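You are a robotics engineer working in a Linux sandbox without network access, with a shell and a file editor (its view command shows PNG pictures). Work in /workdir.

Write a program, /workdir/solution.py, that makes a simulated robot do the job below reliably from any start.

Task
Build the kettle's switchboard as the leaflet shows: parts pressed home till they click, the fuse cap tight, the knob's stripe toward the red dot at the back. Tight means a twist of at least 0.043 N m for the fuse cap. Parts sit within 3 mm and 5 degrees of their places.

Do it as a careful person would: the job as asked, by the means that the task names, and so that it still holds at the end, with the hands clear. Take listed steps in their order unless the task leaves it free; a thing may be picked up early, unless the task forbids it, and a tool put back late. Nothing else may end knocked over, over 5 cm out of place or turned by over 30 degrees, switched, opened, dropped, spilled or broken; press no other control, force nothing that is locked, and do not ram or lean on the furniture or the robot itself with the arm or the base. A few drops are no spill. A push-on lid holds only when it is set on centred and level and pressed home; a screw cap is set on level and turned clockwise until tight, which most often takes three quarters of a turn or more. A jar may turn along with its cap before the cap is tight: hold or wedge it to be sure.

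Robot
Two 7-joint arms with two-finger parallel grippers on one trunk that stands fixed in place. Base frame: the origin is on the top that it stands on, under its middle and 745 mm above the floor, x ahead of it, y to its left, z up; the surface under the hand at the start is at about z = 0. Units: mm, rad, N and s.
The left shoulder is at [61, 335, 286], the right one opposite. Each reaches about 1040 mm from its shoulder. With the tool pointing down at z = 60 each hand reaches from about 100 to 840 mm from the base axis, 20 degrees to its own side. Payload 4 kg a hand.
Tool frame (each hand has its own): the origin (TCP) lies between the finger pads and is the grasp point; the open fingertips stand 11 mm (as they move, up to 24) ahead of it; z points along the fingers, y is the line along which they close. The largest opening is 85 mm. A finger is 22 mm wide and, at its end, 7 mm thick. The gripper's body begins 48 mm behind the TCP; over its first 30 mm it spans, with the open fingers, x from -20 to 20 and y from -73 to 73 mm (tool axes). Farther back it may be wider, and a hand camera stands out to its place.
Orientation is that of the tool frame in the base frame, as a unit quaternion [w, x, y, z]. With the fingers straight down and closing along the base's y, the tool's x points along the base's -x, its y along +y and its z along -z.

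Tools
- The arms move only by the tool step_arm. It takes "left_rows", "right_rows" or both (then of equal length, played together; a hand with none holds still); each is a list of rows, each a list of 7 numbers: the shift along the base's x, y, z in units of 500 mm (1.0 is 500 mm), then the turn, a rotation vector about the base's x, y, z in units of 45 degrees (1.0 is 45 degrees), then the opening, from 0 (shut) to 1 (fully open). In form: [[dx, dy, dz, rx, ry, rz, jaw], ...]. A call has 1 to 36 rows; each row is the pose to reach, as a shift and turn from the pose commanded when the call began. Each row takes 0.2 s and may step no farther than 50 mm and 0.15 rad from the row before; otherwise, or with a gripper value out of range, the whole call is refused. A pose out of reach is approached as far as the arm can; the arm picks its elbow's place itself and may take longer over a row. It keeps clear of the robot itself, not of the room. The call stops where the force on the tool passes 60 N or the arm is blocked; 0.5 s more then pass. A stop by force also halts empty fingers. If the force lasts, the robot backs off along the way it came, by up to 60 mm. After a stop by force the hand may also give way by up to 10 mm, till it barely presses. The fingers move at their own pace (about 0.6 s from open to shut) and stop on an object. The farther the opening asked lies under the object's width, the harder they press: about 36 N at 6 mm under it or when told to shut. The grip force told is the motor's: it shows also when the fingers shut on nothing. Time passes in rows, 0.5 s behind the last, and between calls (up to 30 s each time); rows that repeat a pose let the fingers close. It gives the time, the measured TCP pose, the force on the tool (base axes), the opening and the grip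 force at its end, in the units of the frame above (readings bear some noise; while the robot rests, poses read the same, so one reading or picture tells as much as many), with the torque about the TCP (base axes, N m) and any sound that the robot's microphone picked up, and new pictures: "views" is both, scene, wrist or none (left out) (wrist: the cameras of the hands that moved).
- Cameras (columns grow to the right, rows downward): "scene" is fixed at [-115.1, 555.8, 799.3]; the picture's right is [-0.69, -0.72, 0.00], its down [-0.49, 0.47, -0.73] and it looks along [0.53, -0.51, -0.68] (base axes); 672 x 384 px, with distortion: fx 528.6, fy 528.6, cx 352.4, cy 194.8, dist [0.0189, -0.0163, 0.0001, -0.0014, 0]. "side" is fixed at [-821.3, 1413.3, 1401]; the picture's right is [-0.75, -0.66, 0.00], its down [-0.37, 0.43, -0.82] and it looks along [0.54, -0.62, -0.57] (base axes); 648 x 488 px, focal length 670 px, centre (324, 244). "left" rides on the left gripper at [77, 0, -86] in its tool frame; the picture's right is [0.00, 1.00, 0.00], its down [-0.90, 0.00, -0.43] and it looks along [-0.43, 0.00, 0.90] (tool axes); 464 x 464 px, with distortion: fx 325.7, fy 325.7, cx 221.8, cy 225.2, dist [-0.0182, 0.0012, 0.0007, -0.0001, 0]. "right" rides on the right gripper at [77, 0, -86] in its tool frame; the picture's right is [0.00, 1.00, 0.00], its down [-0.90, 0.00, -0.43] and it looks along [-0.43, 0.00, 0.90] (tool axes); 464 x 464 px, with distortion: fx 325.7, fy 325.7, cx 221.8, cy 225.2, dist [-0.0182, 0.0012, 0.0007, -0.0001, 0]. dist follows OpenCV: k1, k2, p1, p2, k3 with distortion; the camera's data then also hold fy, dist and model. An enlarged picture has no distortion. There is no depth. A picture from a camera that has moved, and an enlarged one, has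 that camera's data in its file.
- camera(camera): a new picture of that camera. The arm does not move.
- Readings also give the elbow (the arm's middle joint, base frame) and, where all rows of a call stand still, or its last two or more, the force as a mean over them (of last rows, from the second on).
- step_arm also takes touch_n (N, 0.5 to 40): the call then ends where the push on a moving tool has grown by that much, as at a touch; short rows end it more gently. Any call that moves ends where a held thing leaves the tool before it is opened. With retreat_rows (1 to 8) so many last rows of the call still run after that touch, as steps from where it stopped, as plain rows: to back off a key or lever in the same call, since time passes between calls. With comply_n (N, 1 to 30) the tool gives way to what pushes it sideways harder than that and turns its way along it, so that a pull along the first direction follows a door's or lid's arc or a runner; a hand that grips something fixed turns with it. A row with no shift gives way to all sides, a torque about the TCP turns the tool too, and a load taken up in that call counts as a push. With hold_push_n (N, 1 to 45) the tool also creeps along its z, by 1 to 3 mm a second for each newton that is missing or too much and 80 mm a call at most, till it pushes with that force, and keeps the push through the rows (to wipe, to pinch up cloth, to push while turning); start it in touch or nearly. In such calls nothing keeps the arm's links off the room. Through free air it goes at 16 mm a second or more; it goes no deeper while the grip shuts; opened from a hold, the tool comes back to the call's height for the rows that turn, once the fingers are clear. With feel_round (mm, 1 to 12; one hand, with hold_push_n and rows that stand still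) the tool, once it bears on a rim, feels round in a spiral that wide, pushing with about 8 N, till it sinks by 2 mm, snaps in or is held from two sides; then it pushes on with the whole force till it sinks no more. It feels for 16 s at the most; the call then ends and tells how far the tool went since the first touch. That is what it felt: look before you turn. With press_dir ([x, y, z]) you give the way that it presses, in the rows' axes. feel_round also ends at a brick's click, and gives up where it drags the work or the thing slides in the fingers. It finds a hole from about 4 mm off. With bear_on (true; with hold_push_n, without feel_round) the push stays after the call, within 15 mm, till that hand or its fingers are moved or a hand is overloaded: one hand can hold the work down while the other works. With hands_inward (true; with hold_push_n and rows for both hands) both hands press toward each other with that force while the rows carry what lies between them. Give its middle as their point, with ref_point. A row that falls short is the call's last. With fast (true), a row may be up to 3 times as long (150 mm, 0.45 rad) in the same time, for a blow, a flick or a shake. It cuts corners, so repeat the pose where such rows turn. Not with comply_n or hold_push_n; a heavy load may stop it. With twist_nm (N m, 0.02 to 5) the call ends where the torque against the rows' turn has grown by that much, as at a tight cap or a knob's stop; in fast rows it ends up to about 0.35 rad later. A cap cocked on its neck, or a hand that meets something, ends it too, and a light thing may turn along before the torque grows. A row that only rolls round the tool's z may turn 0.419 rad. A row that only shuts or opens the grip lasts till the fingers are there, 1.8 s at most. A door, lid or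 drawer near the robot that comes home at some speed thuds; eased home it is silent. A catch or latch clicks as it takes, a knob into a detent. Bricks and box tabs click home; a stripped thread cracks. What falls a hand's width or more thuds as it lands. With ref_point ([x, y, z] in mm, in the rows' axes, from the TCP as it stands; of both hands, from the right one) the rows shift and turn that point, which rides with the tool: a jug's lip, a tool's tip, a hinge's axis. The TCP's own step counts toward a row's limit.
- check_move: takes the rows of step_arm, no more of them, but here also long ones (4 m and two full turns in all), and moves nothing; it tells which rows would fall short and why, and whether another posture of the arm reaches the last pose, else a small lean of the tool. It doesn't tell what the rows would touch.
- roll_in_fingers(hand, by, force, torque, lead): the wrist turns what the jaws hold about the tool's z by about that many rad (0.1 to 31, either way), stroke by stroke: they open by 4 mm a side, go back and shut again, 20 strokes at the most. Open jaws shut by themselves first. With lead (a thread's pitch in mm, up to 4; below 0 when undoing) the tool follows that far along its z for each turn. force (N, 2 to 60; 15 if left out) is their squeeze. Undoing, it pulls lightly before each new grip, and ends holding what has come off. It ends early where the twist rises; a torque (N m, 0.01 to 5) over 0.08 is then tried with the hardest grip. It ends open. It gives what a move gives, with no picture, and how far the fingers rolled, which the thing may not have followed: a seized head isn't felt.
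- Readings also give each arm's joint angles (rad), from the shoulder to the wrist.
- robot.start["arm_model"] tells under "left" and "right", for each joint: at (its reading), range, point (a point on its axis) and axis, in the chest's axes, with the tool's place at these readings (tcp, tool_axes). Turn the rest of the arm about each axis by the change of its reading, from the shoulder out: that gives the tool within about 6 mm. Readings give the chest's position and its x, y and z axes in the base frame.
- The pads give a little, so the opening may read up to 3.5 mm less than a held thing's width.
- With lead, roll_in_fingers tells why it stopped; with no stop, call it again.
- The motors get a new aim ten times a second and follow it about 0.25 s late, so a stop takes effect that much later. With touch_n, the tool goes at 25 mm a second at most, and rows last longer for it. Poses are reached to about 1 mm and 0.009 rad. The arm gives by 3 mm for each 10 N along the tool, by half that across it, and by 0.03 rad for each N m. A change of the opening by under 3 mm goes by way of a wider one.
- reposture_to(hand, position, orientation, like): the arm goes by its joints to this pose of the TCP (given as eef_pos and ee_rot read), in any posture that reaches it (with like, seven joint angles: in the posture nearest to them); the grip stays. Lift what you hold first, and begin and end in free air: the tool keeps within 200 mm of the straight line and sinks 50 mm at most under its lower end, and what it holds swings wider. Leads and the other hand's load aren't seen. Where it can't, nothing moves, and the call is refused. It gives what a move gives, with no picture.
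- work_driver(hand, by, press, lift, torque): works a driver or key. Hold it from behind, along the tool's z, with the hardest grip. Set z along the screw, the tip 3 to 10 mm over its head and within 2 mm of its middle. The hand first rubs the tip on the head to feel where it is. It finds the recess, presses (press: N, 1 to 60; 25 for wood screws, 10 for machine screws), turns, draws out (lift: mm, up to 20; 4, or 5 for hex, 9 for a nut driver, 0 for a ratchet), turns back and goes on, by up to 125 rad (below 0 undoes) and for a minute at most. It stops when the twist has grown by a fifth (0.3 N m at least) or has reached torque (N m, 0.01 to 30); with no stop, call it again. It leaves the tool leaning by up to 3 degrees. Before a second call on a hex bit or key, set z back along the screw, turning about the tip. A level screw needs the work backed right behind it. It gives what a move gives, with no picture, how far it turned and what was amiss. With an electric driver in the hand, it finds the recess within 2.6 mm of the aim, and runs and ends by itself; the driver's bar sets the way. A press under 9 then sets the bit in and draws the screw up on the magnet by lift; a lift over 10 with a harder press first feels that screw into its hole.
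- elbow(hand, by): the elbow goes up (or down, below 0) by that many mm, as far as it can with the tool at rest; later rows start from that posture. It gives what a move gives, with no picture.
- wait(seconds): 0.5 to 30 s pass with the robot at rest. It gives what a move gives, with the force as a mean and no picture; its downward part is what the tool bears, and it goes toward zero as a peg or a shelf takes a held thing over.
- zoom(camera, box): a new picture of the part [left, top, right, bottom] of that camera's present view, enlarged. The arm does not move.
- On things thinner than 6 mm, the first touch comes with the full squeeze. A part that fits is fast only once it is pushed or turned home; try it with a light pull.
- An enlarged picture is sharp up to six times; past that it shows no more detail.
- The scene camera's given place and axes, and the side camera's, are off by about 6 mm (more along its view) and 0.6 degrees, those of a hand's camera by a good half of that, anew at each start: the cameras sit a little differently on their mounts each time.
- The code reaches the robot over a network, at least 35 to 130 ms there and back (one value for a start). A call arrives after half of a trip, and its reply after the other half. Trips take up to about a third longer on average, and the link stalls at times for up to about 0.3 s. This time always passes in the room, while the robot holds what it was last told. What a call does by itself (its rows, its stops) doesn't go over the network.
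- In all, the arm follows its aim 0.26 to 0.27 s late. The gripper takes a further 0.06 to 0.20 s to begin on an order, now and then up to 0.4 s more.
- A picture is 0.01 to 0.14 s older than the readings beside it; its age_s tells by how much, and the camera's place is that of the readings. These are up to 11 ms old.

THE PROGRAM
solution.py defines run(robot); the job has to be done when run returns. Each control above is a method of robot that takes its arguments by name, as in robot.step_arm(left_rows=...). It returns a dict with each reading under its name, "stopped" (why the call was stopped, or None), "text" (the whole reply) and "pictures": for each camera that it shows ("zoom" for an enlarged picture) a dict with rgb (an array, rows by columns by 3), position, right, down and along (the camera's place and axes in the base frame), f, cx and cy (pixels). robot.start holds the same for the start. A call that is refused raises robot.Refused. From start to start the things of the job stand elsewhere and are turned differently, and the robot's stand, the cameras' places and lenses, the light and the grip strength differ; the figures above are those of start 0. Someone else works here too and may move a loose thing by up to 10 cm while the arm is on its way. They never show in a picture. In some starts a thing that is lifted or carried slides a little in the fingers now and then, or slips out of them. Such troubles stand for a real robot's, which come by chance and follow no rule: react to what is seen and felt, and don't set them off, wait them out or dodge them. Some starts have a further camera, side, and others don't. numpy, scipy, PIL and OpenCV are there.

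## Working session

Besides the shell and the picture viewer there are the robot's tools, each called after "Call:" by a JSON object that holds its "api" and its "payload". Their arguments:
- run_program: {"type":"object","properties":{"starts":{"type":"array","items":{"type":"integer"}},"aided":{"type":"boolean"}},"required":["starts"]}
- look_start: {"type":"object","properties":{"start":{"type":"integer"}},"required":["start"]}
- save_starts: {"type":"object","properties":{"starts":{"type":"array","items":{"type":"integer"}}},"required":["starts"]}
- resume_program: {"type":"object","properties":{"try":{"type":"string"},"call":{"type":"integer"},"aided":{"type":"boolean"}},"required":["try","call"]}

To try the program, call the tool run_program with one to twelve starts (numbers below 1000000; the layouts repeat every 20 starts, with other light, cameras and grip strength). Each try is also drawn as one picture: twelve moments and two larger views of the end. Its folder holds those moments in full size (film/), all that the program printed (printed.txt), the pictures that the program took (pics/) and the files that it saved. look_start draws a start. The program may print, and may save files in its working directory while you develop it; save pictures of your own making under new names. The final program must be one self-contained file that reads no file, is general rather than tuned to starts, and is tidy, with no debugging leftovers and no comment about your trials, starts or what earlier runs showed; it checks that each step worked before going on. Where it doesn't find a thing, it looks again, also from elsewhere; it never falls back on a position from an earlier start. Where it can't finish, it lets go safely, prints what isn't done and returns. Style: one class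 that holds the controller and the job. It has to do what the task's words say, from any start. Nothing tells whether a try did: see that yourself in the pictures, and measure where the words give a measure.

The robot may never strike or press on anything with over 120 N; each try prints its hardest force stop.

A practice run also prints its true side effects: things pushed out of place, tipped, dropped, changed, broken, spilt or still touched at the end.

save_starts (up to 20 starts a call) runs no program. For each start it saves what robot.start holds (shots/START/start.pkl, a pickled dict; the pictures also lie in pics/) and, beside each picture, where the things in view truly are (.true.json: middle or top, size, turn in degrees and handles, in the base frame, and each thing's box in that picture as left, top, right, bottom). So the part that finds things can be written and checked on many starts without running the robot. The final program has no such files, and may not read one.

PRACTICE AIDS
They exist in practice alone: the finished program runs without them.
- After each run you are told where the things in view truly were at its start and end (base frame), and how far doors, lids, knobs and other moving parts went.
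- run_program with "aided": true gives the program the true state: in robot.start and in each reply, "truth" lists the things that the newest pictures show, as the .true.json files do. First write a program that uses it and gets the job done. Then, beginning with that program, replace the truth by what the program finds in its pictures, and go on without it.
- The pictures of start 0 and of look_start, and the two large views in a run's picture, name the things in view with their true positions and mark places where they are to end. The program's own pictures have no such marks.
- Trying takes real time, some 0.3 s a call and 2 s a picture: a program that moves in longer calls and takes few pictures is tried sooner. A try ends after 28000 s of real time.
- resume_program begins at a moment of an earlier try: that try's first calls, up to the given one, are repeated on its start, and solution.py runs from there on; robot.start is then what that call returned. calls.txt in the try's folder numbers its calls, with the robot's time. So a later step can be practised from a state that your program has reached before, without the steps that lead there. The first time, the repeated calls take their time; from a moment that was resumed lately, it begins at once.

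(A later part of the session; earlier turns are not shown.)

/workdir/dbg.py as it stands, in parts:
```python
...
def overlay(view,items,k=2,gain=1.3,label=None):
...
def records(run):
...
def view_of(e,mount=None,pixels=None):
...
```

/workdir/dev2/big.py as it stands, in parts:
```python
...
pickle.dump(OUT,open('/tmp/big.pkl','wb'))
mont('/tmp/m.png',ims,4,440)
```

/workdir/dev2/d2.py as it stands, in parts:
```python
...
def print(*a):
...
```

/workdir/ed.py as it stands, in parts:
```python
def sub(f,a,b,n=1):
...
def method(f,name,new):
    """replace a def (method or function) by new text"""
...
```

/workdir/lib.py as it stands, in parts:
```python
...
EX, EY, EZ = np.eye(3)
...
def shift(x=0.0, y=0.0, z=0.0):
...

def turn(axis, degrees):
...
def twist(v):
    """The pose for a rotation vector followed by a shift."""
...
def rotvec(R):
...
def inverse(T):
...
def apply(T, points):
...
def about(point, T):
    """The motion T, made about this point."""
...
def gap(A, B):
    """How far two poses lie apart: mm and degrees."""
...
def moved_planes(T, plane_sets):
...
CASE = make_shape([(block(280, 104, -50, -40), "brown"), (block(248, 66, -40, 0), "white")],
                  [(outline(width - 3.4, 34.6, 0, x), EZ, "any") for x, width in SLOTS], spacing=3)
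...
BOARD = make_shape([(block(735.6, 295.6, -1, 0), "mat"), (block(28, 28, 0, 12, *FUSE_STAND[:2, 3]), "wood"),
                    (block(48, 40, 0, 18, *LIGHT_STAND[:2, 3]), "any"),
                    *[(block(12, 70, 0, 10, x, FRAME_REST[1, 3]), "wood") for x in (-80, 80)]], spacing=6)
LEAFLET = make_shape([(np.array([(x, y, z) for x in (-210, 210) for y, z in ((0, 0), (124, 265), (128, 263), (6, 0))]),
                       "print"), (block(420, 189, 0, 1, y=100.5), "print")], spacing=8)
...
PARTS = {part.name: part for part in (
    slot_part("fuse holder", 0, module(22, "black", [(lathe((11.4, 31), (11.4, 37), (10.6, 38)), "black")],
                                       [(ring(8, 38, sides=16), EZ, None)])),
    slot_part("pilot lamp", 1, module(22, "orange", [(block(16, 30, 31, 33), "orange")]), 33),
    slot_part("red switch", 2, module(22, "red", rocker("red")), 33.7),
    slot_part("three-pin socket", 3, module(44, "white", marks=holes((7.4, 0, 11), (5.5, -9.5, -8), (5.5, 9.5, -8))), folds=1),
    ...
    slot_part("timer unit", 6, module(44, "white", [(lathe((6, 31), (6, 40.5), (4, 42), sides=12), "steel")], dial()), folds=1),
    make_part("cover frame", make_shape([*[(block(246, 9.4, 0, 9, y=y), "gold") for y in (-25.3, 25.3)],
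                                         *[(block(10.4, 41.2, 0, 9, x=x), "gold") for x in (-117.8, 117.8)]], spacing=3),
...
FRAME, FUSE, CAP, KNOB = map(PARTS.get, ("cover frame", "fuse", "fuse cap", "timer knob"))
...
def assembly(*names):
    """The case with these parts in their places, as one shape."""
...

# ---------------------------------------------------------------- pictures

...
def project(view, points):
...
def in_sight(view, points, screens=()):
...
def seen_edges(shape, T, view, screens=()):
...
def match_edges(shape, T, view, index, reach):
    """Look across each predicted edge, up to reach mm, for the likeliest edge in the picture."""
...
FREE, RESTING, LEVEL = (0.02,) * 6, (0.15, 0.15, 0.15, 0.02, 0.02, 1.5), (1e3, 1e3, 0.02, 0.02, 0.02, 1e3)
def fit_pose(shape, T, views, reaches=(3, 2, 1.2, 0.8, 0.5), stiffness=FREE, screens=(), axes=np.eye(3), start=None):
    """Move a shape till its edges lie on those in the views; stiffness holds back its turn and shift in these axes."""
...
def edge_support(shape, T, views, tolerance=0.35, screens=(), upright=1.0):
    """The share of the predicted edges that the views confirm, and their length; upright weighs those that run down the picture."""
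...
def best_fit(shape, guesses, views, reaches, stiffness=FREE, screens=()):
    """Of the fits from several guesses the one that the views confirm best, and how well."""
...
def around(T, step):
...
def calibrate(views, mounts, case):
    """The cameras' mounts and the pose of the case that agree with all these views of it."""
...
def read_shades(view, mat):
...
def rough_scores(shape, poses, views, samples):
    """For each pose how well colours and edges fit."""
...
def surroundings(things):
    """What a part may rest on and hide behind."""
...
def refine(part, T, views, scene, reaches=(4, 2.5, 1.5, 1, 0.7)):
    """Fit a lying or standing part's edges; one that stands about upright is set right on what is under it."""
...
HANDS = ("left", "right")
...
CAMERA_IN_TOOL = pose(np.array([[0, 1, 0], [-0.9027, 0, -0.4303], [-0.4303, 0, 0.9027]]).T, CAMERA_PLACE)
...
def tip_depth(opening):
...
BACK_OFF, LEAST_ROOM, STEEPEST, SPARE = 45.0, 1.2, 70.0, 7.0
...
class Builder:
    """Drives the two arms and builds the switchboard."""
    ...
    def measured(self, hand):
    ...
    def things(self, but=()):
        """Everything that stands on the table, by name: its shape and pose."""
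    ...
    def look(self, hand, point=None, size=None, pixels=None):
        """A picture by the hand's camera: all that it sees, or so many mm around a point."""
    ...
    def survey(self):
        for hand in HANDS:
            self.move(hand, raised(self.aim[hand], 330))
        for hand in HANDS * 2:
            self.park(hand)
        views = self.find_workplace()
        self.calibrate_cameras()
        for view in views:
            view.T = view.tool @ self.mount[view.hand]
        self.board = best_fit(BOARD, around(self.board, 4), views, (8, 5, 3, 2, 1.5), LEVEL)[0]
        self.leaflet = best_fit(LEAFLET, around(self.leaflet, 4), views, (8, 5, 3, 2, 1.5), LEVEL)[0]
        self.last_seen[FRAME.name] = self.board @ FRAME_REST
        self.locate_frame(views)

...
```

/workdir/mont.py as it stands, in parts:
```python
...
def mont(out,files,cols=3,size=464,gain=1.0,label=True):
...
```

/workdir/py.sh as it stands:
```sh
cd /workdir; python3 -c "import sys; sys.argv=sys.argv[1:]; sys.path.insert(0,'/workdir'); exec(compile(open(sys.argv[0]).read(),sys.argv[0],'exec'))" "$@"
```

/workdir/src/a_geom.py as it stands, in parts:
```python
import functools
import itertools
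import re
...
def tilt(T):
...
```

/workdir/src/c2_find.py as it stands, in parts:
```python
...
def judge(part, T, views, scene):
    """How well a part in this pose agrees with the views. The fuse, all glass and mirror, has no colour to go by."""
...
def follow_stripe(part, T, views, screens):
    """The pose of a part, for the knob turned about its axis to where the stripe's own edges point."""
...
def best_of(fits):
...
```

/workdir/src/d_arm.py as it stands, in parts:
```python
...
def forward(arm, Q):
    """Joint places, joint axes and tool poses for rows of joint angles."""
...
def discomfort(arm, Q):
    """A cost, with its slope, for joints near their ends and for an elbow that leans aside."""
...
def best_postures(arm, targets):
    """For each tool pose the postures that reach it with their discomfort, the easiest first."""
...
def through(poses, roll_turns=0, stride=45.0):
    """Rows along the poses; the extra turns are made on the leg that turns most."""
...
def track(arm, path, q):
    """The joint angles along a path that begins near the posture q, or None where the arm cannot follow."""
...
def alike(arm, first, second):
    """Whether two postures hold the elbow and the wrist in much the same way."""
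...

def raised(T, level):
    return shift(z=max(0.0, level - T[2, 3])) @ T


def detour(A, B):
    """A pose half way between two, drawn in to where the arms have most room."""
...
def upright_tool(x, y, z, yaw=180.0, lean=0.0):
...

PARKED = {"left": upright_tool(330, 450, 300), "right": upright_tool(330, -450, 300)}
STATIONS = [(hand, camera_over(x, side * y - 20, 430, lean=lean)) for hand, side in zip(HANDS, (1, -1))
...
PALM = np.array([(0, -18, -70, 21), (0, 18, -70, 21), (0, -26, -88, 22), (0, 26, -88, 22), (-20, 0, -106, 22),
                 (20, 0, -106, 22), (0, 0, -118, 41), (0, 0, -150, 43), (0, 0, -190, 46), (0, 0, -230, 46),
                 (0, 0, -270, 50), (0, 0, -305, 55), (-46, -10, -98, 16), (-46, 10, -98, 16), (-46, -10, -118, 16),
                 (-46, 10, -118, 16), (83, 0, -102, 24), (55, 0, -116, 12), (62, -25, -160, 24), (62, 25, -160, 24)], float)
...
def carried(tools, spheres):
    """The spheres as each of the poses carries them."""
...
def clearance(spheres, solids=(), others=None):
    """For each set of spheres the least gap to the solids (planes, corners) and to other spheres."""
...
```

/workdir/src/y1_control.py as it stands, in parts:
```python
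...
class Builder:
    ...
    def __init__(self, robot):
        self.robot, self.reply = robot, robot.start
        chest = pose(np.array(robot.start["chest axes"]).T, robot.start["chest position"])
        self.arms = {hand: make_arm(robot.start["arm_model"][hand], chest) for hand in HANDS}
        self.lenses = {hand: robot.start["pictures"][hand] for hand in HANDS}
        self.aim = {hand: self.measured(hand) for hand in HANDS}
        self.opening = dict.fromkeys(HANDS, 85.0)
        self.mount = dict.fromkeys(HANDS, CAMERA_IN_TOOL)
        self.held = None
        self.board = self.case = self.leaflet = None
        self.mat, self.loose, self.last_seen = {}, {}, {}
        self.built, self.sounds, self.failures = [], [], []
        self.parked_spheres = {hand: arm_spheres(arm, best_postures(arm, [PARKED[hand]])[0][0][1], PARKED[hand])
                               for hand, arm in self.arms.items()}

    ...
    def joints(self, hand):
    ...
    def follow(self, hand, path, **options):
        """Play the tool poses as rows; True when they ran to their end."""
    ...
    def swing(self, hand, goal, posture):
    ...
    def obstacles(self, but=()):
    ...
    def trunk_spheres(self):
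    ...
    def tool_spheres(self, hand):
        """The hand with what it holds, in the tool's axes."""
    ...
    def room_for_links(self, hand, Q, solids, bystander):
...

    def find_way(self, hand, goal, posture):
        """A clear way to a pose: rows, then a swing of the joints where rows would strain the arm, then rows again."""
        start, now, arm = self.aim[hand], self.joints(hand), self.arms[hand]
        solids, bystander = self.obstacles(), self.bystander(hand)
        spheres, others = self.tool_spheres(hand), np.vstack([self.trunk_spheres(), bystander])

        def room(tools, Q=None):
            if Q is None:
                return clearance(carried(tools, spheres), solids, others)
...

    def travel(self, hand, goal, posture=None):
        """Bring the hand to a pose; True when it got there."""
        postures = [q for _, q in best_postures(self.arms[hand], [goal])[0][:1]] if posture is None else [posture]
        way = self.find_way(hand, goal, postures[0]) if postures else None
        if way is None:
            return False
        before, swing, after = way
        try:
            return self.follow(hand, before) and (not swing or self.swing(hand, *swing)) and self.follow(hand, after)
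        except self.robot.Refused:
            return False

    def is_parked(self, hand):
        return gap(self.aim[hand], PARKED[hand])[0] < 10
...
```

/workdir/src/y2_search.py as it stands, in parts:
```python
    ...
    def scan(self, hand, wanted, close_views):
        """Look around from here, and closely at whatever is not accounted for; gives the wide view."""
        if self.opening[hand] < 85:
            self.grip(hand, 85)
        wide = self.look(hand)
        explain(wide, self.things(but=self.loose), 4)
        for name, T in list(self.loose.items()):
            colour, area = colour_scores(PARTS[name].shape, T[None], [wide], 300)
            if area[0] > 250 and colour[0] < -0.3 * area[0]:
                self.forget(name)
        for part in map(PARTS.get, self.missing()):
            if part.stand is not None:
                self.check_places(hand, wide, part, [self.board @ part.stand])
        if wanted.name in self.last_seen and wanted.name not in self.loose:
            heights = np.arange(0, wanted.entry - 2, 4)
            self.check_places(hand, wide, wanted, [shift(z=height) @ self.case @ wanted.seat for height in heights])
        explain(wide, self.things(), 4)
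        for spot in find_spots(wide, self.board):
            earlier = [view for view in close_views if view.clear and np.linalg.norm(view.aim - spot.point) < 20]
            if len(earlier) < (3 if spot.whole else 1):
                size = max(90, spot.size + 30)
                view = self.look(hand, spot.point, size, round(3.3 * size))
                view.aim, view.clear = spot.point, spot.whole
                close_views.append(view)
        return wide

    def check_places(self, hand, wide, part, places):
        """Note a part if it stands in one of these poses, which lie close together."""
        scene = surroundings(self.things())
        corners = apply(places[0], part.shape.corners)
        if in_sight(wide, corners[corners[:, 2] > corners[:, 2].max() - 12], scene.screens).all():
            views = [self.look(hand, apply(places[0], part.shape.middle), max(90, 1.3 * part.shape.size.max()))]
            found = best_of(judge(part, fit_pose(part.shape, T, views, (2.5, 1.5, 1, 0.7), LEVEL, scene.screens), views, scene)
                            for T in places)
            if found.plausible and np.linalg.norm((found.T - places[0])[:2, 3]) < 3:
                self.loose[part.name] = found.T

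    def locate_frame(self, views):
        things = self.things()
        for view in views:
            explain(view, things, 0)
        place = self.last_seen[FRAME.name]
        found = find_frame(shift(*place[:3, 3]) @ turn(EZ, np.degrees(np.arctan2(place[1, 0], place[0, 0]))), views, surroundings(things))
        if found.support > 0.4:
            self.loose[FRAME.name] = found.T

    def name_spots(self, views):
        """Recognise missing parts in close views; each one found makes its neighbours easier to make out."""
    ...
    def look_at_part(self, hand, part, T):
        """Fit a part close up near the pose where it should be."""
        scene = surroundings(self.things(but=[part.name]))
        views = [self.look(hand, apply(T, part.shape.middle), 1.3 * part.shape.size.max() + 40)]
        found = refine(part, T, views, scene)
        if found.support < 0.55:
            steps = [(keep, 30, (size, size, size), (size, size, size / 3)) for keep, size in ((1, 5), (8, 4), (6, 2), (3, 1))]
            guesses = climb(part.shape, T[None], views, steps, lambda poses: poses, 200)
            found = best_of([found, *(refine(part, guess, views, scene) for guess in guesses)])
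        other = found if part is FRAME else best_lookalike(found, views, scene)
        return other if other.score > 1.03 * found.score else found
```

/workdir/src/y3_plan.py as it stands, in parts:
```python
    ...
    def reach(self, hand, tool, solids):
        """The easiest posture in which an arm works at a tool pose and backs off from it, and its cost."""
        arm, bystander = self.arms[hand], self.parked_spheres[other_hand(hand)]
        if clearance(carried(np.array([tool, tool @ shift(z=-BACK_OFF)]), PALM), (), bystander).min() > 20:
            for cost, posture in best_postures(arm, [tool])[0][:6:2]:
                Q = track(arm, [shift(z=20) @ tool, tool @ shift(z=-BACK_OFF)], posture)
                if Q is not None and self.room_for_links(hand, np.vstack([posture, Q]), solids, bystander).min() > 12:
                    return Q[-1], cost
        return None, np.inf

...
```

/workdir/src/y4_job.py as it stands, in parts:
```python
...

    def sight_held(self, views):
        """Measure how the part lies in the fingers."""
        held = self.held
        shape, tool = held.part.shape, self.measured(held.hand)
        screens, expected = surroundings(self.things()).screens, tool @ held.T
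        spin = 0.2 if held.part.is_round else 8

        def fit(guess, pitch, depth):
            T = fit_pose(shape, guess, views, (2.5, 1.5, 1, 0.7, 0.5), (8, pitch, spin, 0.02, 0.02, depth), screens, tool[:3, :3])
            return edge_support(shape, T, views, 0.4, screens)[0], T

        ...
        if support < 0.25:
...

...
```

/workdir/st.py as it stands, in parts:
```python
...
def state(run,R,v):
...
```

```bash
cd /workdir && cat > /tmp/h4.py <<'EOF'
from dbg import *
SH={**{k:p.shape for k,p in PARTS.items()},'board':BOARD,'case':CASE,'leaflet':LEAFLET}
rng=np.random.default_rng(1)
def old(part,tool,H,sure,width,views,screens):
    shape=part.shape; expected=tool@H; spin=0.2 if part.is_round else 8
    def fit(guess, pitch, depth):
        T = fit_pose(shape, guess, views, (2.5, 1.5, 1, 0.7, 0.5), (8, pitch, spin, 0.02, 0.02, depth), screens, tool[:3, :3])
        return edge_support(shape, T, views, 0.4, screens)[0], T
    slips = np.array([tool @ about((0, 0, tip_depth(width) - 4), shift(x, 0, z) @ turn(EY, angle)) @ H
                          for x, z, angle in itertools.product(range(-10, 11, 2), range(-4, 13, 2), range(-30, 31, 5))])
    likeliest = slips[np.argsort(-rough_scores(shape, slips, views, 150))[:3]]
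    support, T = fit(expected, 8,3)
    free_support, free = max((fit(guess, 0.1, 0.1) for guess in (expected, *likeliest)), key=lambda item: item[0])
    return free if free_support>support+.1 else T
def new(part,tool,H,sure,width,views,screens,up=.3,pen=1.):
    shape=part.shape; expected=tool@H; spin=0.2 if part.is_round else 8
    pad=(0,0,tip_depth(width)-4)
    def unlikeliness(T):
        slip=inverse(tool)@T@inverse(H); x,_,z=apply(slip,pad)-pad
        return pen*(0.012*abs(x)+0.005*z*(1 if z>0 else -4)+0.2*abs(rotvec(slip)[1]))
    def fit(guess, stiff, reaches):
        T = fit_pose(shape, guess, views, reaches, (8, stiff[0], spin, stiff[1], 0.02, stiff[2]), screens, tool[:3, :3])
        return edge_support(shape, T, views, 0.4, screens,up)[0]-unlikeliness(T), T
    slips = np.array([tool @ about(pad, shift(x, 0, z) @ turn(EY, angle)) @ H
                          for x, z, angle in itertools.product(range(-10, 11, 2), range(-4, 13, 2), range(-30, 31, 5))])
    likeliest = slips[np.argsort(-rough_scores(shape, slips, views, 150))[:2]]
    support, T = fit(expected, (8,.02,3),(2,1.2,.8,.6,.5))
    guesses=[tool@about(pad,shift(z=z)@turn(EY,a))@H for z in (0,2.5,5,7.5) for a in (-5,0,5)]
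    free_support, free = max((fit(guess, (.3,.3,.1),(1.5,1,.7,.5)) for guess in (*guesses, *likeliest)), key=lambda item: item[0])
    return free if free_support>support+.06 else T
res={}
for run,e,th,mat in pickle.load(open('/tmp/held2.pkl','rb')):
    name,H=e['held']; part=PARTS[name]
    if name=='cover frame' or e['point'] is None: continue
    if name=='fuse' and run!='022_start9': continue
    v=view_of(e); read_shades(v,mat); shape=part.shape; screens=surroundings({k:(SH[k],T) for k,T in th.items()}).screens; tool=v.tool; views=[v]
    t=[t for t in e['truth'] if t['name']==name][0]
    ref=fit_pose(shape,tool@H,views,(1.5,1,.7,.5),(8,8,8,.02,.02,3),screens,tool[:3,:3]); Href=inverse(tool)@ref
    w=e['width']; row=[]
    for k in range(12 if name=='fuse' else 3):
        slip=np.eye(4) if k==0 else about((0,0,tip_depth(w)-4),shift(rng.uniform(-1,1),0,rng.uniform(1.5,6))@turn(EY,rng.uniform(-6,6)))
        for label,f in (('old',old),('new',new)):
            t0=time.time(); T=f(part,tool,inverse(slip)@Href,True,w,views,screens); d=(T-ref)[:3,3]
            res.setdefault((label,'slip' if k else 'none',name=='fuse'),[]).append((np.hypot(*d[:2]),abs(d[2]),gap(T,ref)[1],time.time()-t0,name,run))
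for k,v in sorted(res.items()):
    a=np.array([x[:4] for x in v]); print(k,len(a),'xy med/90/max',np.percentile(a[:,0],(50,90,100)).round(1),'z',np.percentile(a[:,1],(50,90,100)).round(1),'ang',np.percentile(a[:,2],(50,90,100)).round(1),'t',a[:,3].mean().round(2))
    print('     ',[(x[4],x[5][9:],round(x[0],1)) for x in v if x[0]>1.3])
EOF
sh py.sh /tmp/h4.py
```

```text
('new', 'none', False) 39 xy med/90/max [0.  0.6 0.9] z [0.  0.6 2.5] ang [0.  1.7 5.5] t 1.52
      []
('new', 'none', True) 1 xy med/90/max [0. 0. 0.] z [0. 0. 0.] ang [0.1 0.1 0.1] t 1.14
      []
('new', 'slip', False) 78 xy med/90/max [0.4 1.3 2.4] z [0.5 1.4 2.7] ang [0.7 2.5 5.8] t 1.55
      [('red switch', '5', np.float64(2.4)), ('night light', '9', np.float64(1.8)), ('night light', '9', np.float64(1.8)), ('pilot lamp', '15', np.float64(1.4)), ('pilot lamp', '15', np.float64(1.5)), ('fuse holder', '10', np.float64(1.4))]
('new', 'slip', True) 11 xy med/90/max [0.4 0.5 0.5] z [0.6 1.3 1.5] ang [0.6 1.  1.4] t 1.2
      []
('old', 'none', False) 39 xy med/90/max [0.  0.3 1.7] z [0.  0.  2.5] ang [0.  1.2 5.6] t 1.03
      [('night light', '9', np.float64(1.7))]
('old', 'none', True) 1 xy med/90/max [0. 0. 0.] z [0. 0. 0.] ang [0.1 0.1 0.1] t 0.71
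      []
('old', 'slip', False) 78 xy med/90/max [0.6 1.5 2.9] z [0.7 2.2 3.9] ang [0.8 3.3 4.9] t 0.85
      [('fuse holder', '5', np.float64(1.5)), ('red switch', '5', np.float64(2.4)), ('white switch', '5', np.float64(1.4)), ('pilot lamp', '7', np.float64(1.8)), ('red switch', '9', np.float64(1.5)), ('timer unit', '9', np.float64(1.4)), ('timer unit', '9', np.float64(1.4)), ('night light', '9', np.float64(1.7)), ('night light', '9', np.float64(1.7)), ('pilot lamp', '15', np.float64(1.5)), ('pilot lamp', '15', np.float64(1.5)), ('fuse cap', '15', np.float64(2.9)), ('fuse holder', '10', np.float64(1.5))]
('old', 'slip', True) 11 xy med/90/max [4.3 4.7 4.9] z [6.8 7.6 7.7] ang [18.9 24.6 35.7] t 0.67
      [('fuse', '9', np.float64(3.4)), ('fuse', '9', np.float64(3.9)), ('fuse', '9', np.float64(4.3)), ('fuse', '9', np.float64(4.4)), ('fuse', '9', np.float64(3.1)), ('fuse', '9', np.float64(3.7)), ('fuse', '9', np.float64(4.9)), ('fuse', '9', np.float64(4.5)), ('fuse', '9', np.float64(4.7)), ('fuse', '9', np.float64(3.5)), ('fuse', '9', np.float64(4.5))]
```

```bash
cd /workdir && cat >> src/c2_find.py <<'EOF'


def fit_in_hand(held, tool, views, screens):
    """The pose of a held part, and whether it has slid or swung between the finger pads."""
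    shape, pad = held.part.shape, np.array([0, 0, tip_depth(held.width) - 4])

    def slipped(along, down, angle):
        return tool @ about(pad, shift(along, 0, down) @ turn(EY, angle)) @ held.T

    def fit(guess, reaches, swing, slide, sink):
        stiffness = (8, swing, 0.2 if held.part.is_round else 8, slide, 0.02, sink)
        T = fit_pose(shape, guess, views, reaches, stiffness, screens, tool[:3, :3])
        slip = inverse(tool) @ T @ inverse(held.T)
        along, _, down = apply(slip, pad) - pad
        doubt = 0.012 * abs(along) + 0.005 * max(down, -4 * down) + 0.2 * abs(rotvec(slip)[1])
        return SimpleNamespace(T=T, score=edge_support(shape, T, views, 0.4, screens, upright=0.3)[0] - doubt)

    far = np.array([slipped(*slip) for slip in itertools.product(range(-10, 11, 2), range(-4, 13, 2), range(-30, 31, 5))])
    guesses = [*far[np.argsort(-rough_scores(shape, far, views, 150))[:2]],
               *(slipped(0, down, angle) for down in (0, 2.5, 5, 7.5) for angle in (-5, 0, 5))]
    firm = fit(tool @ held.T, (2, 1.2, 0.8, 0.6, 0.5), *((8, 0.02, 3) if held.sure else (0.5, 0.02, 0.7)))
    loose = best_of(fit(guess, (1.5, 1, 0.7, 0.5), 0.3, 0.3, 0.1) for guess in guesses)
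    has_slipped = loose.score > firm.score + 0.06
    return follow_stripe(held.part, loose.T if has_slipped else firm.T, views, screens), has_slipped
EOF
cat > /tmp/e4.py <<'EOF'
from ed import *
method('y4_job.py','sight_held','''
    def sight_held(self, views):
        """Measure how the part lies in the fingers."""
        held, screens = self.held, surroundings(self.things()).screens
        tool = self.measured(held.hand)
        T, has_slipped = fit_in_hand(held, tool, views, screens)
        if edge_support(held.part.shape, T, views, 0.4, screens)[0] < 0.25:
            raise RuntimeError("it cannot be made out in the fingers")
        held.T, held.sure = inverse(tool) @ T, held.sure and not has_slipped
''')
method('y2_search.py','check_places','''
    def check_places(self, hand, wide, part, places):
        """Note a part if it stands in one of these poses, which lie close together."""
        corners = apply(places[0], part.shape.corners)
        if in_sight(wide, corners[corners[:, 2] > corners[:, 2].max() - 12], surroundings(self.things()).screens).all():
            views = [self.look(hand, apply(places[0], part.shape.middle), max(90, 1.3 * part.shape.size.max()))]
            found = self.fit_in_place(part, places, views)
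            if found.plausible and np.linalg.norm((found.T - places[0])[:2, 3]) < 5:
                self.loose[part.name] = found.T

    def fit_in_place(self, part, places, views):
        """The best fit of a part that stands upright in one of these poses, measured from its stand or from the case."""
        on_case = np.linalg.norm((places[0] - self.case @ part.seat)[:2, 3]) < 10
        shape, base = (assembly(*self.built), self.case) if on_case else (BOARD, self.board)
        error = fit_pose(shape, base, views, (4, 2.5, 1.5, 1), (1e3, 1e3, 1e3, 0.02, 0.02, 1e3)) @ inverse(base)
        scene = surroundings(self.things(but=[part.name]))
        scene.screens = moved_planes(error, scene.screens)
        reaches = (0.7, 0.6) if part is FUSE else (2, 1.5, 1, 0.7)
        fits = [fit_pose(part.shape, error @ T, views, reaches, LEVEL, scene.screens) for T in places]
        return best_of(judge(part, follow_stripe(part, T, views, scene.screens), views, scene) for T in fits)
''')
EOF
sh py.sh /tmp/e4.py
cat > /tmp/f3.py <<'EOF'
from dbg import *
F=PARTS['fuse']; ims=[]; res={}
st=pickle.load(open('shots/0/start.pkl','rb'))
for r,e,at,th,stand,seat,t in pickle.load(open('/tmp/fuse.pkl','rb')):
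    v=view_of(e); read_shades(v,np.array([80,110,85.],np.float32))
    b=Builder(SimpleNamespace(start=st,Refused=ValueError)); b.board,b.case,b.leaflet=th['board'],th['case'],th['leaflet']; b.built=e['built']; b.loose=e['loose']
    T0=stand if at=='stand' else seat
    f=b.fit_in_place(F,[shift(z=h)@T0 for h in ([0] if at=='stand' else np.arange(0,22.7,4))],[v])
    tp=np.array(t['centre'] if t else [0,0,0]); here=np.linalg.norm((tp-T0[:3,3])[:2])<5
    res.setdefault((at,bool(here),e['who'][:5]),[]).append((round(f.support,2),round(np.linalg.norm((f.T[:3,3]-tp)[:2]),1) if here else 0))
for k,v in res.items(): print(k,[tuple(map(float,x)) for x in v])
EOF
sh py.sh /tmp/f3.py
```

```text
('stand', True, 'check') [(0.32, 0.7), (0.47, 1.4), (0.48, 1.4), (0.68, 2.7), (0.62, 1.9), (0.66, 3.5), (0.76, 3.2), (0.84, 1.5), (0.56, 1.6), (0.5, 0.9), (0.58, 2.0), (0.71, 3.3), (0.78, 3.7), (0.68, 2.8), (0.37, 0.8), (0.56, 1.9), (0.63, 3.1), (0.45, 1.0), (0.56, 1.6), (0.46, 1.9), (0.2, 1.5), (0.63, 2.8), (0.74, 0.4), (0.81, 0.5), (0.83, 0.3), (0.77, 0.5), (0.75, 0.6), (0.59, 0.4), (0.77, 0.4), (0.81, 0.8), (0.7, 0.4), (0.71, 0.1)]
('stand', True, 'look_') [(0.73, 0.4), (0.7, 0.2), (0.69, 0.4), (0.69, 0.2), (0.68, 0.3), (0.69, 0.3), (0.7, 0.8), (0.81, 0.4), (0.66, 0.3), (0.65, 0.1)]
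('seat', False, 'check') [(0.4, 0.0), (0.24, 0.0), (0.19, 0.0), (0.19, 0.0), (0.19, 0.0), (0.24, 0.0), (0.17, 0.0), (0.22, 0.0)]
('seat', True, 'confi') [(0.69, 0.3), (0.77, 0.6), (0.78, 0.5), (0.82, 0.4), (0.8, 0.6)]
('stand', False, 'check') [(0.08, 0.0), (0.09, 0.0), (0.08, 0.0), (0.08, 0.0), (0.09, 0.0), (0.08, 0.0), (0.09, 0.0), (0.1, 0.0), (0.1, 0.0)]
('seat', True, 'check') [(0.77, 0.6), (0.8, 1.0), (0.76, 0.2)]
```

```bash
cd /workdir && cat > /tmp/c3.py <<'EOF'
from st import *
run='022_start5'
R=records(run); cal=[e for e in R if e['who']=='calibrate_cameras']
b=state(run,R,20); case=shift(330,-110,59)@turn(EZ,-90)
views=[view_of(e) for e in cal]
m,c,h=calibrate(views,{h:CAMERA_IN_TOOL for h in HANDS},cal[0]['case']); print(c[:3,3],h)
ims=[]
for v in views:
    v.T=v.tool@m[v.hand]
    print(v.hand,v.T[:3,3].round(),edge_support(CASE,c,[v],1.0),edge_support(CASE,c,[v],.35), v.f)
    if v.hand=='left': ims.append(overlay(v,[(CASE,c)],2,1.3))
for e in R[:45]:
    if e['hand']=='left' and e['point'] is None and e['who']=='scan':
        v=view_of(e); ims.append(overlay(v,[(CASE,c),(BOARD,b.board)],2,1.3))
mont('/tmp/m.png',ims[:6],3,640)
print({k:v for k,v in pickle.load(open('shots/5/start.pkl','rb'))['pictures']['left'].items() if k!='rgb'})
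print({k:v for k,v in cal[-1]['pic'].items() if k!='rgb'})
EOF
sh py.sh /tmp/c3.py
```

```text
[ 329.873 -110.265   59.   ] ['right', 'right', 'right', 'left', 'left', 'left']
right [ 427. -160.  429.] (np.float64(0.8622277639345268), np.float64(1956.4781546331456)) (np.float64(0.7901637273904553), np.float64(1956.4781546331456)) 499.0
right [ 387. -111.  292.] (np.float64(0.8879951473836167), np.float64(2316.563238000181)) (np.float64(0.8415395781239259), np.float64(2316.563238000181)) 319.6
right [333. -33. 272.] (np.float64(0.9144598823180767), np.float64(1773.49043276751)) (np.float64(0.8643533969099593), np.float64(1773.49043276751)) 319.6
left [431. 127. 425.] (np.float64(0.6184279708040392), np.float64(1142.4308464183482)) (np.float64(0.5116693660430183), np.float64(1142.4308464183482)) 502.4
left [ 387. -107.  286.] (np.float64(0.834762567308135), np.float64(2316.763720445727)) (np.float64(0.7457072422299142), np.float64(2316.763720445727)) 319.6
left [ 335. -188.  262.] (np.float64(0.8850481756273145), np.float64(1761.9538064612786)) (np.float64(0.8058136372218435), np.float64(1761.9538064612786)) 319.6
{'position': array([324.1, 224.9, 451. ]), 'right': array([ 0.001,  1.   , -0.001]), 'down': array([0.903, 0.   , 0.43 ]), 'along': array([ 0.43 , -0.001, -0.903]), 'f': 325.7, 'cx': 221.8, 'cy': 225.2, 'fy': 325.7, 'dist': array([-0.018,  0.001,  0.001, -0.   ,  0.   ]), 'model': 'radial', 'age_s': 0.047}
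{'position': array([ 331.1, -190.4,  269.5]), 'right': array([-1.   ,  0.004,  0.001]), 'down': array([0.004, 0.903, 0.43 ]), 'along': array([ 0.001,  0.43 , -0.903]), 'f': 319.6, 'cx': 221.4, 'cy': 225.5, 'age_s': 0.03}
```

View /tmp/m.png

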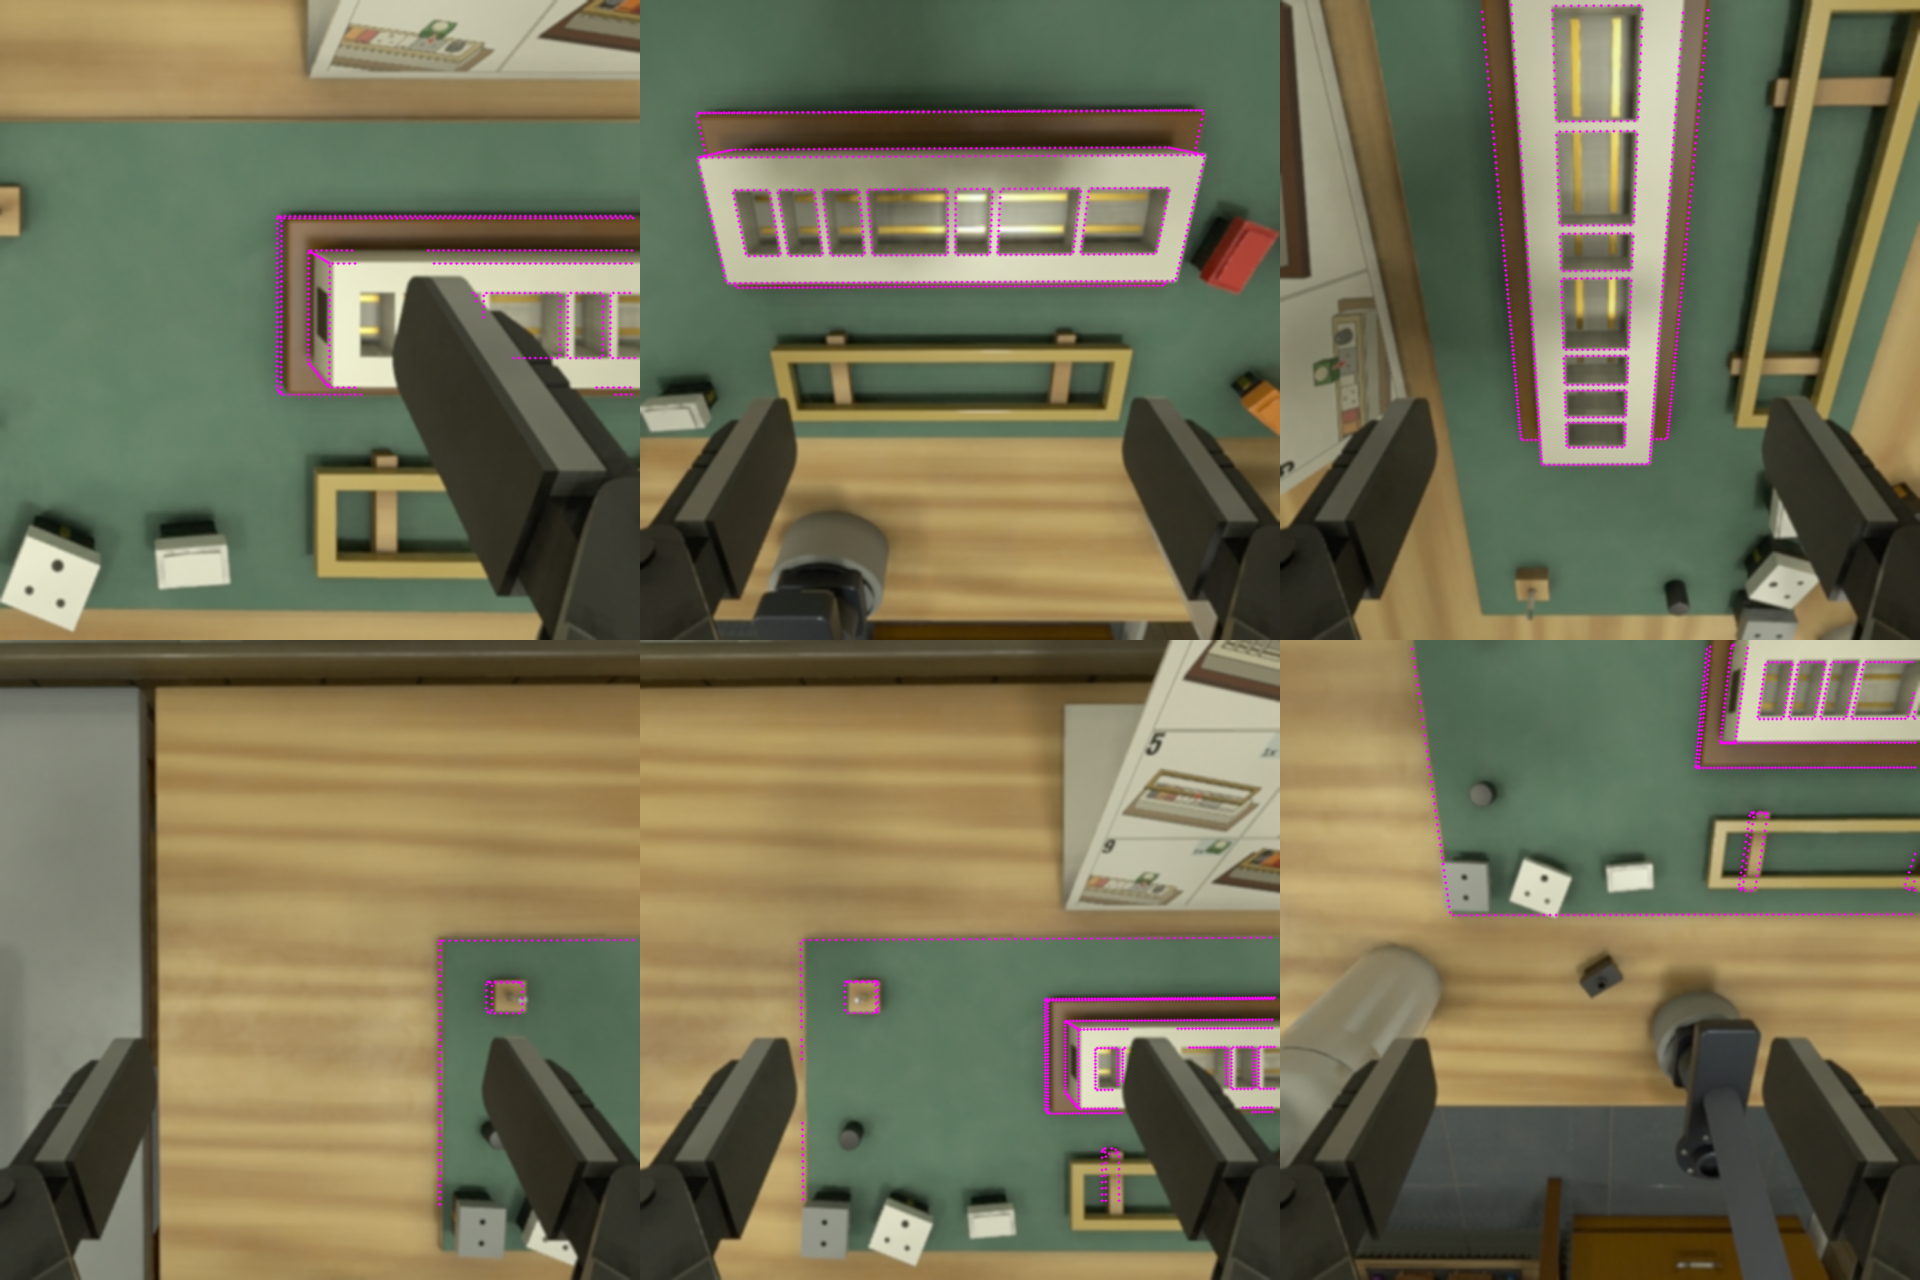

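```bash
cd /workdir && cat > /tmp/c4.py <<'EOF'
from st import *
def cal(views,case,board,free):
    seen=[]
    for v in views:
        for k,(S,T0) in enumerate(((CASE,case),(BOARD,board))):
            T,s=best_fit(S,around(T0,3),[v],(5,3,2,1.2,.8),(8,8,.1,.02,.02,.1)); idx,pl=seen_edges(S,T,v)
            if s>.3 and len(idx)>(100 if k==0 else 40): seen.append((v,k,match_edges(S,T,v,idx,.8),np.sqrt(pl)))
    def errors(p):
        out=[.02*p]
        B=[case@shift(*p[18:20])@turn(EZ,p[20]),board@shift(*p[21:23])@turn(EZ,p[23])]
        for v,k,m,pl in seen:
            q=p[9*HANDS.index(v.hand):][:9]; M=CAMERA_IN_TOOL@twist(q[:6]/(100,100,100,1,1,1))
            mv=SimpleNamespace(T=v.tool@M,f=v.f*(1+free*q[6]/100),centre=v.centre)
            miss=((project(mv,apply(B[k],(CASE,BOARD)[k].points[m.index]))[0]-m.pixels)*m.across).sum(1)-m.offset
            out.append(miss/m.scale*pl*np.sqrt(m.strength*m.weight/3))
        return np.concatenate(out)
    r=least_squares(errors,least_squares(errors,np.zeros(24)).x,loss='soft_l1',f_scale=.2)
    print('  free',free,'cost',round(r.cost,1),'L',r.x[:7].round(2),'R',r.x[9:16].round(2),r.x[18:].round(2))
for run in ('022_start5','022_start9','022_start7','022_start15','022_start10'):
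    R=records(run); b=state(run,R,20); mo={h:[x['mount'] for x in R if x['hand']==h][-1] for h in HANDS}
    views=[view_of(e,mo) for e in R[:70] if not e['built'] and not e['held'] and (e['point'] is None or e['who']=='calibrate_cameras')]
    print(run,len(views),[(inverse(CAMERA_IN_TOOL)@mo[h])[:3,3].round(1) for h in HANDS]); del R
    for free in (0,1): cal(views,b.case,b.board,free)
EOF
sh py.sh /tmp/c4.py
```

```text
022_start5 16 [array([-4.7, -1.6,  8.3]), array([ 0.8,  4.1, -0.7])]
  free 0 cost 765.3 L [-0.31 -0.7   0.16 -2.46 -1.2   8.3  -0.  ] R [ 0.44  0.38  0.21 -0.18  3.69 -0.69  0.  ] [ 0.03 -0.11 -0.24  0.67 -0.38 -0.26]
  free 1 cost 763.8 L [-0.3  -0.72  0.16 -2.41 -1.19  8.82 -0.17] R [ 0.45  0.38  0.22 -0.21  3.75 -1.17  0.15] [ 0.03 -0.12 -0.24  0.64 -0.38 -0.26]
022_start9 17 [array([ 3.4,  0.9, -2.5]), array([ 0.7, -0.8,  3.3])]
  free 0 cost 1144.1 L [-0.1  -0.3   0.07  3.28  1.25 -2.44  0.  ] R [-0.54  0.03 -0.13  0.27 -1.27  3.57  0.  ] [-0.   -0.07 -0.1  -0.23 -0.17 -0.08]
  free 1 cost 1134.3 L [-0.1  -0.3   0.07  3.27  1.24 -2.8   0.11] R [-0.55  0.02 -0.12  0.3  -1.26  1.97  0.54] [-0.02 -0.06 -0.1  -0.26 -0.21 -0.09]
022_start7 17 [array([0.8, 0.2, 1.2]), array([ 1.9, -0.7,  2.5])]
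  free 0 cost 859.0 L [-0.87  0.49  0.32  0.88 -0.09  1.46 -0.  ] R [ 0.29  0.53  0.29  1.54 -1.02  2.33  0.  ] [-0.09 -0.04  0.08  0.05 -0.37  0.07]
  free 1 cost 855.0 L [-0.89  0.52  0.31  0.83 -0.14  0.76  0.23] R [ 0.32  0.56  0.27  1.49 -0.97  2.93 -0.19] [-0.04 -0.04  0.08  0.12 -0.39  0.08]
022_start15 19 [array([3.5, 2.2, 1.7]), array([-3.4, -1.4, -5.2])]
  free 0 cost 997.2 L [-0.94 -0.45 -0.44  3.99  1.55  1.87 -0.  ] R [ 0.16  0.45  0.31 -3.51 -1.38 -4.84  0.  ] [ 0.07 -0.08  0.05  0.2  -0.22  0.1 ]
  free 1 cost 994.9 L [-0.94 -0.46 -0.44  4.01  1.56  1.76  0.03] R [ 0.15  0.45  0.33 -3.53 -1.35 -5.63  0.24] [ 0.06 -0.08  0.05  0.18 -0.23  0.1 ]
022_start10 18 [array([ 1.1, -1.8, -5.2]), array([ 0.3,  1.1, -0.9])]
  free 0 cost 1338.2 L [ 0.61  0.44  0.41  1.07  0.58 -5.97  0.  ] R [ 0.54 -0.3   0.01  0.13  1.45 -1.   -0.  ] [-0.02 -0.02 -0.01 -0.23  0.53 -0.13]
  free 1 cost 1332.8 L [ 0.62  0.38  0.44  1.21  0.5  -4.3  -0.54] R [ 0.52 -0.31  0.02  0.14  1.42 -1.15  0.05] [-0.03 -0.03 -0.02 -0.29  0.52 -0.14]
```

```bash
cd /workdir && cat > /tmp/e5.py <<'EOF'
from ed import *
sub('d_arm.py','def raised(T, level):','''def short_swings(arm, first, last):
    """Postures on the way to the last, so close together that the tool goes about straight from one to the next."""
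    places = forward(arm, np.linspace(first, last, 20))[2][:, :3, 3]
    stray = np.linalg.norm(places - np.linspace(places[0], places[-1], 20), axis=1).max()
    if stray < 130 and places[:, 2].min() > places[[0, -1], 2].min() - 30:
        return [last]
    return short_swings(arm, first, (first + last) / 2) + short_swings(arm, (first + last) / 2, last)


def raised(T, level):''')
sub('d_arm.py','{"left": upright_tool(330, 450, 300), "right": upright_tool(330, -450, 300)}','{"left": upright_tool(290, 540, 320), "right": upright_tool(290, -540, 320)}')
sub('y1_control.py','        self.held = None\n        self.board','        self.random = np.random.default_rng(0)\n        self.held = None\n        self.board')
method('y1_control.py','find_way','''
    def find_way(self, hand, goal, posture, roundabout=False):
        """A clear way to a pose: rows, then swings of the joints where rows would strain the arm, then rows again."""
        start, now, arm = self.aim[hand], self.joints(hand), self.arms[hand]
        solids, bystander = self.obstacles(), self.bystander(hand)
        spheres, others = self.tool_spheres(hand), np.vstack([self.trunk_spheres(), bystander])
        strain = discomfort(arm, np.array([now, posture]))[0].max()

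        def room(tools, Q):
            if Q is None:
                return clearance(carried(tools, spheres), solids, others)
            return self.room_for_links(hand, Q, solids, bystander)

        def is_clear(tools, margin, Q=None):
            ends = room([start, goal], None if Q is None else np.array([now, posture]))
            away = np.linalg.norm(np.array(tools)[:, None, :3, 3] - [start[:3, 3], goal[:3, 3]], axis=2)
            return (room(tools, Q) > np.minimum(margin, (ends + 0.15 * np.maximum(0, away - 30)).min(1)) - 1).all()

        def by_rows(A, B, margin):
            routes = [([start, A, B, goal], turns) for turns in ((0, -1, 1) if gap(start, goal)[1] > 70 else (0,))]
            for corners, turns in [*routes, ([start, A, detour(A, B), B, goal], 0)]:
                path = through(corners, turns)
                Q = track(arm, path, now) if is_clear(through(corners, turns, 15), margin) else None
                if (Q is not None and alike(arm, Q[-1], posture) and is_clear(path, margin, Q)
                        and discomfort(arm, Q)[0].max() < strain + 0.4):
                    return path, [], []

        def by_swings(A, B, margin, detours):
            up, down = through([start, A], stride=20), through([B, goal], stride=20)
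            rising, sinking = track(arm, up, now), track(arm, through([goal, B]), posture)
            if min(A[2, 3], B[2, 3]) < 125 or rising is None or sinking is None or not is_clear(up + down, margin):
                return None
            first, last = rising[-1], sinking[-1]
            aside = self.random.normal(size=(detours, 7)) * np.linspace(0.2, 0.9, detours)[:, None]
            middles = np.clip((first + last) / 2 + aside, arm.limits[0] + 0.15, arm.limits[1] - 0.15)
            for corners in [(first, middle, last) for middle in middles] or [(first, last)]:
                legs = list(zip(corners, corners[1:]))
                Q = np.vstack([np.linspace(*leg, 30) for leg in legs])
                tools = forward(arm, Q)[2]
                if is_clear(tools, margin + 11) and is_clear(tools, margin + 6, Q):
                    stops = np.array([stop for leg in legs for stop in short_swings(arm, *leg)])
                    return (up * (A[2, 3] > start[2, 3]).item(), list(zip([*forward(arm, stops)[2][:-1], B], stops)),
                            down * (B[2, 3] > goal[2, 3]).item())

        levels = [0, *(z for z in (130, 170, 230, 300, 380, 440) if z > min(start[2, 3], goal[2, 3]))]
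        for margin, detours in ((14, 20 * roundabout), (14, 20), (6, 20 * roundabout), (6, 20)):
            for level in levels:
                A, B = raised(start, level), raised(goal, level)
                way = (detours == 20 * roundabout and by_rows(A, B, margin)) or by_swings(A, B, margin, detours)
                if way:
                    return way
        return None
''')
method('y1_control.py','travel','''
    def travel(self, hand, goal, posture=None):
        """Bring the hand to a pose; True when it got there."""
        postures = [q for _, q in best_postures(self.arms[hand], [goal])[0][:1]] if posture is None else [posture]
        for roundabout in (False, True):
            way = self.find_way(hand, goal, postures[0], roundabout) if postures else None
            if way is None:
                break
            before, swings, after = way
            with contextlib.suppress(self.robot.Refused):
                return self.follow(hand, before) and all(self.swing(hand, *swing) for swing in swings) and self.follow(hand, after)
        return False
''')
sub('a_geom.py','import functools\n','import contextlib\nimport functools\n')
sub('y3_plan.py','if clearance(carried(np.array([tool, tool @ shift(z=-BACK_OFF)]), PALM), (), bystander).min() > 20:',
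 'if clearance(carried([tool, tool @ shift(z=-BACK_OFF), shift(z=120) @ tool], PALM), (), bystander).min() > 30:')
sub('y2_search.py','''        if wanted.name in self.last_seen and wanted.name not in self.loose:
            heights = np.arange(0, wanted.entry - 2, 4)
            self.check_places(hand, wide, wanted, [shift(z=height) @ self.case @ wanted.seat for height in heights])
''','''        seat = self.case @ wanted.seat
        if wanted.name not in self.loose and gap(self.last_seen.get(wanted.name, self.board), seat)[0] < 55:
            self.check_places(hand, wide, wanted, [shift(z=height) @ seat for height in np.arange(0, wanted.entry - 2, 4)])
''')
sub('y2_search.py','''        found = refine(part, T, views, scene)
        if found.support < 0.55:''','''        if part.stand is not None and gap(T, self.board @ part.stand)[0] < 6 and tilt(T) < 5:
            found = self.fit_in_place(part, [self.board @ part.stand], views)
            if found.plausible and found.support > 0.55:
                return found
        found = refine(part, T, views, scene)
        if found.support < 0.55:''')
sub('y2_search.py','''        return other if other.score > 1.03 * found.score else found''','''        found = other if other.score > 1.03 * found.score else found
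        found.T = follow_stripe(part, found.T, views, scene.screens)
        return found''')
EOF
sh py.sh /tmp/e5.py
```

```text
(no output)
```

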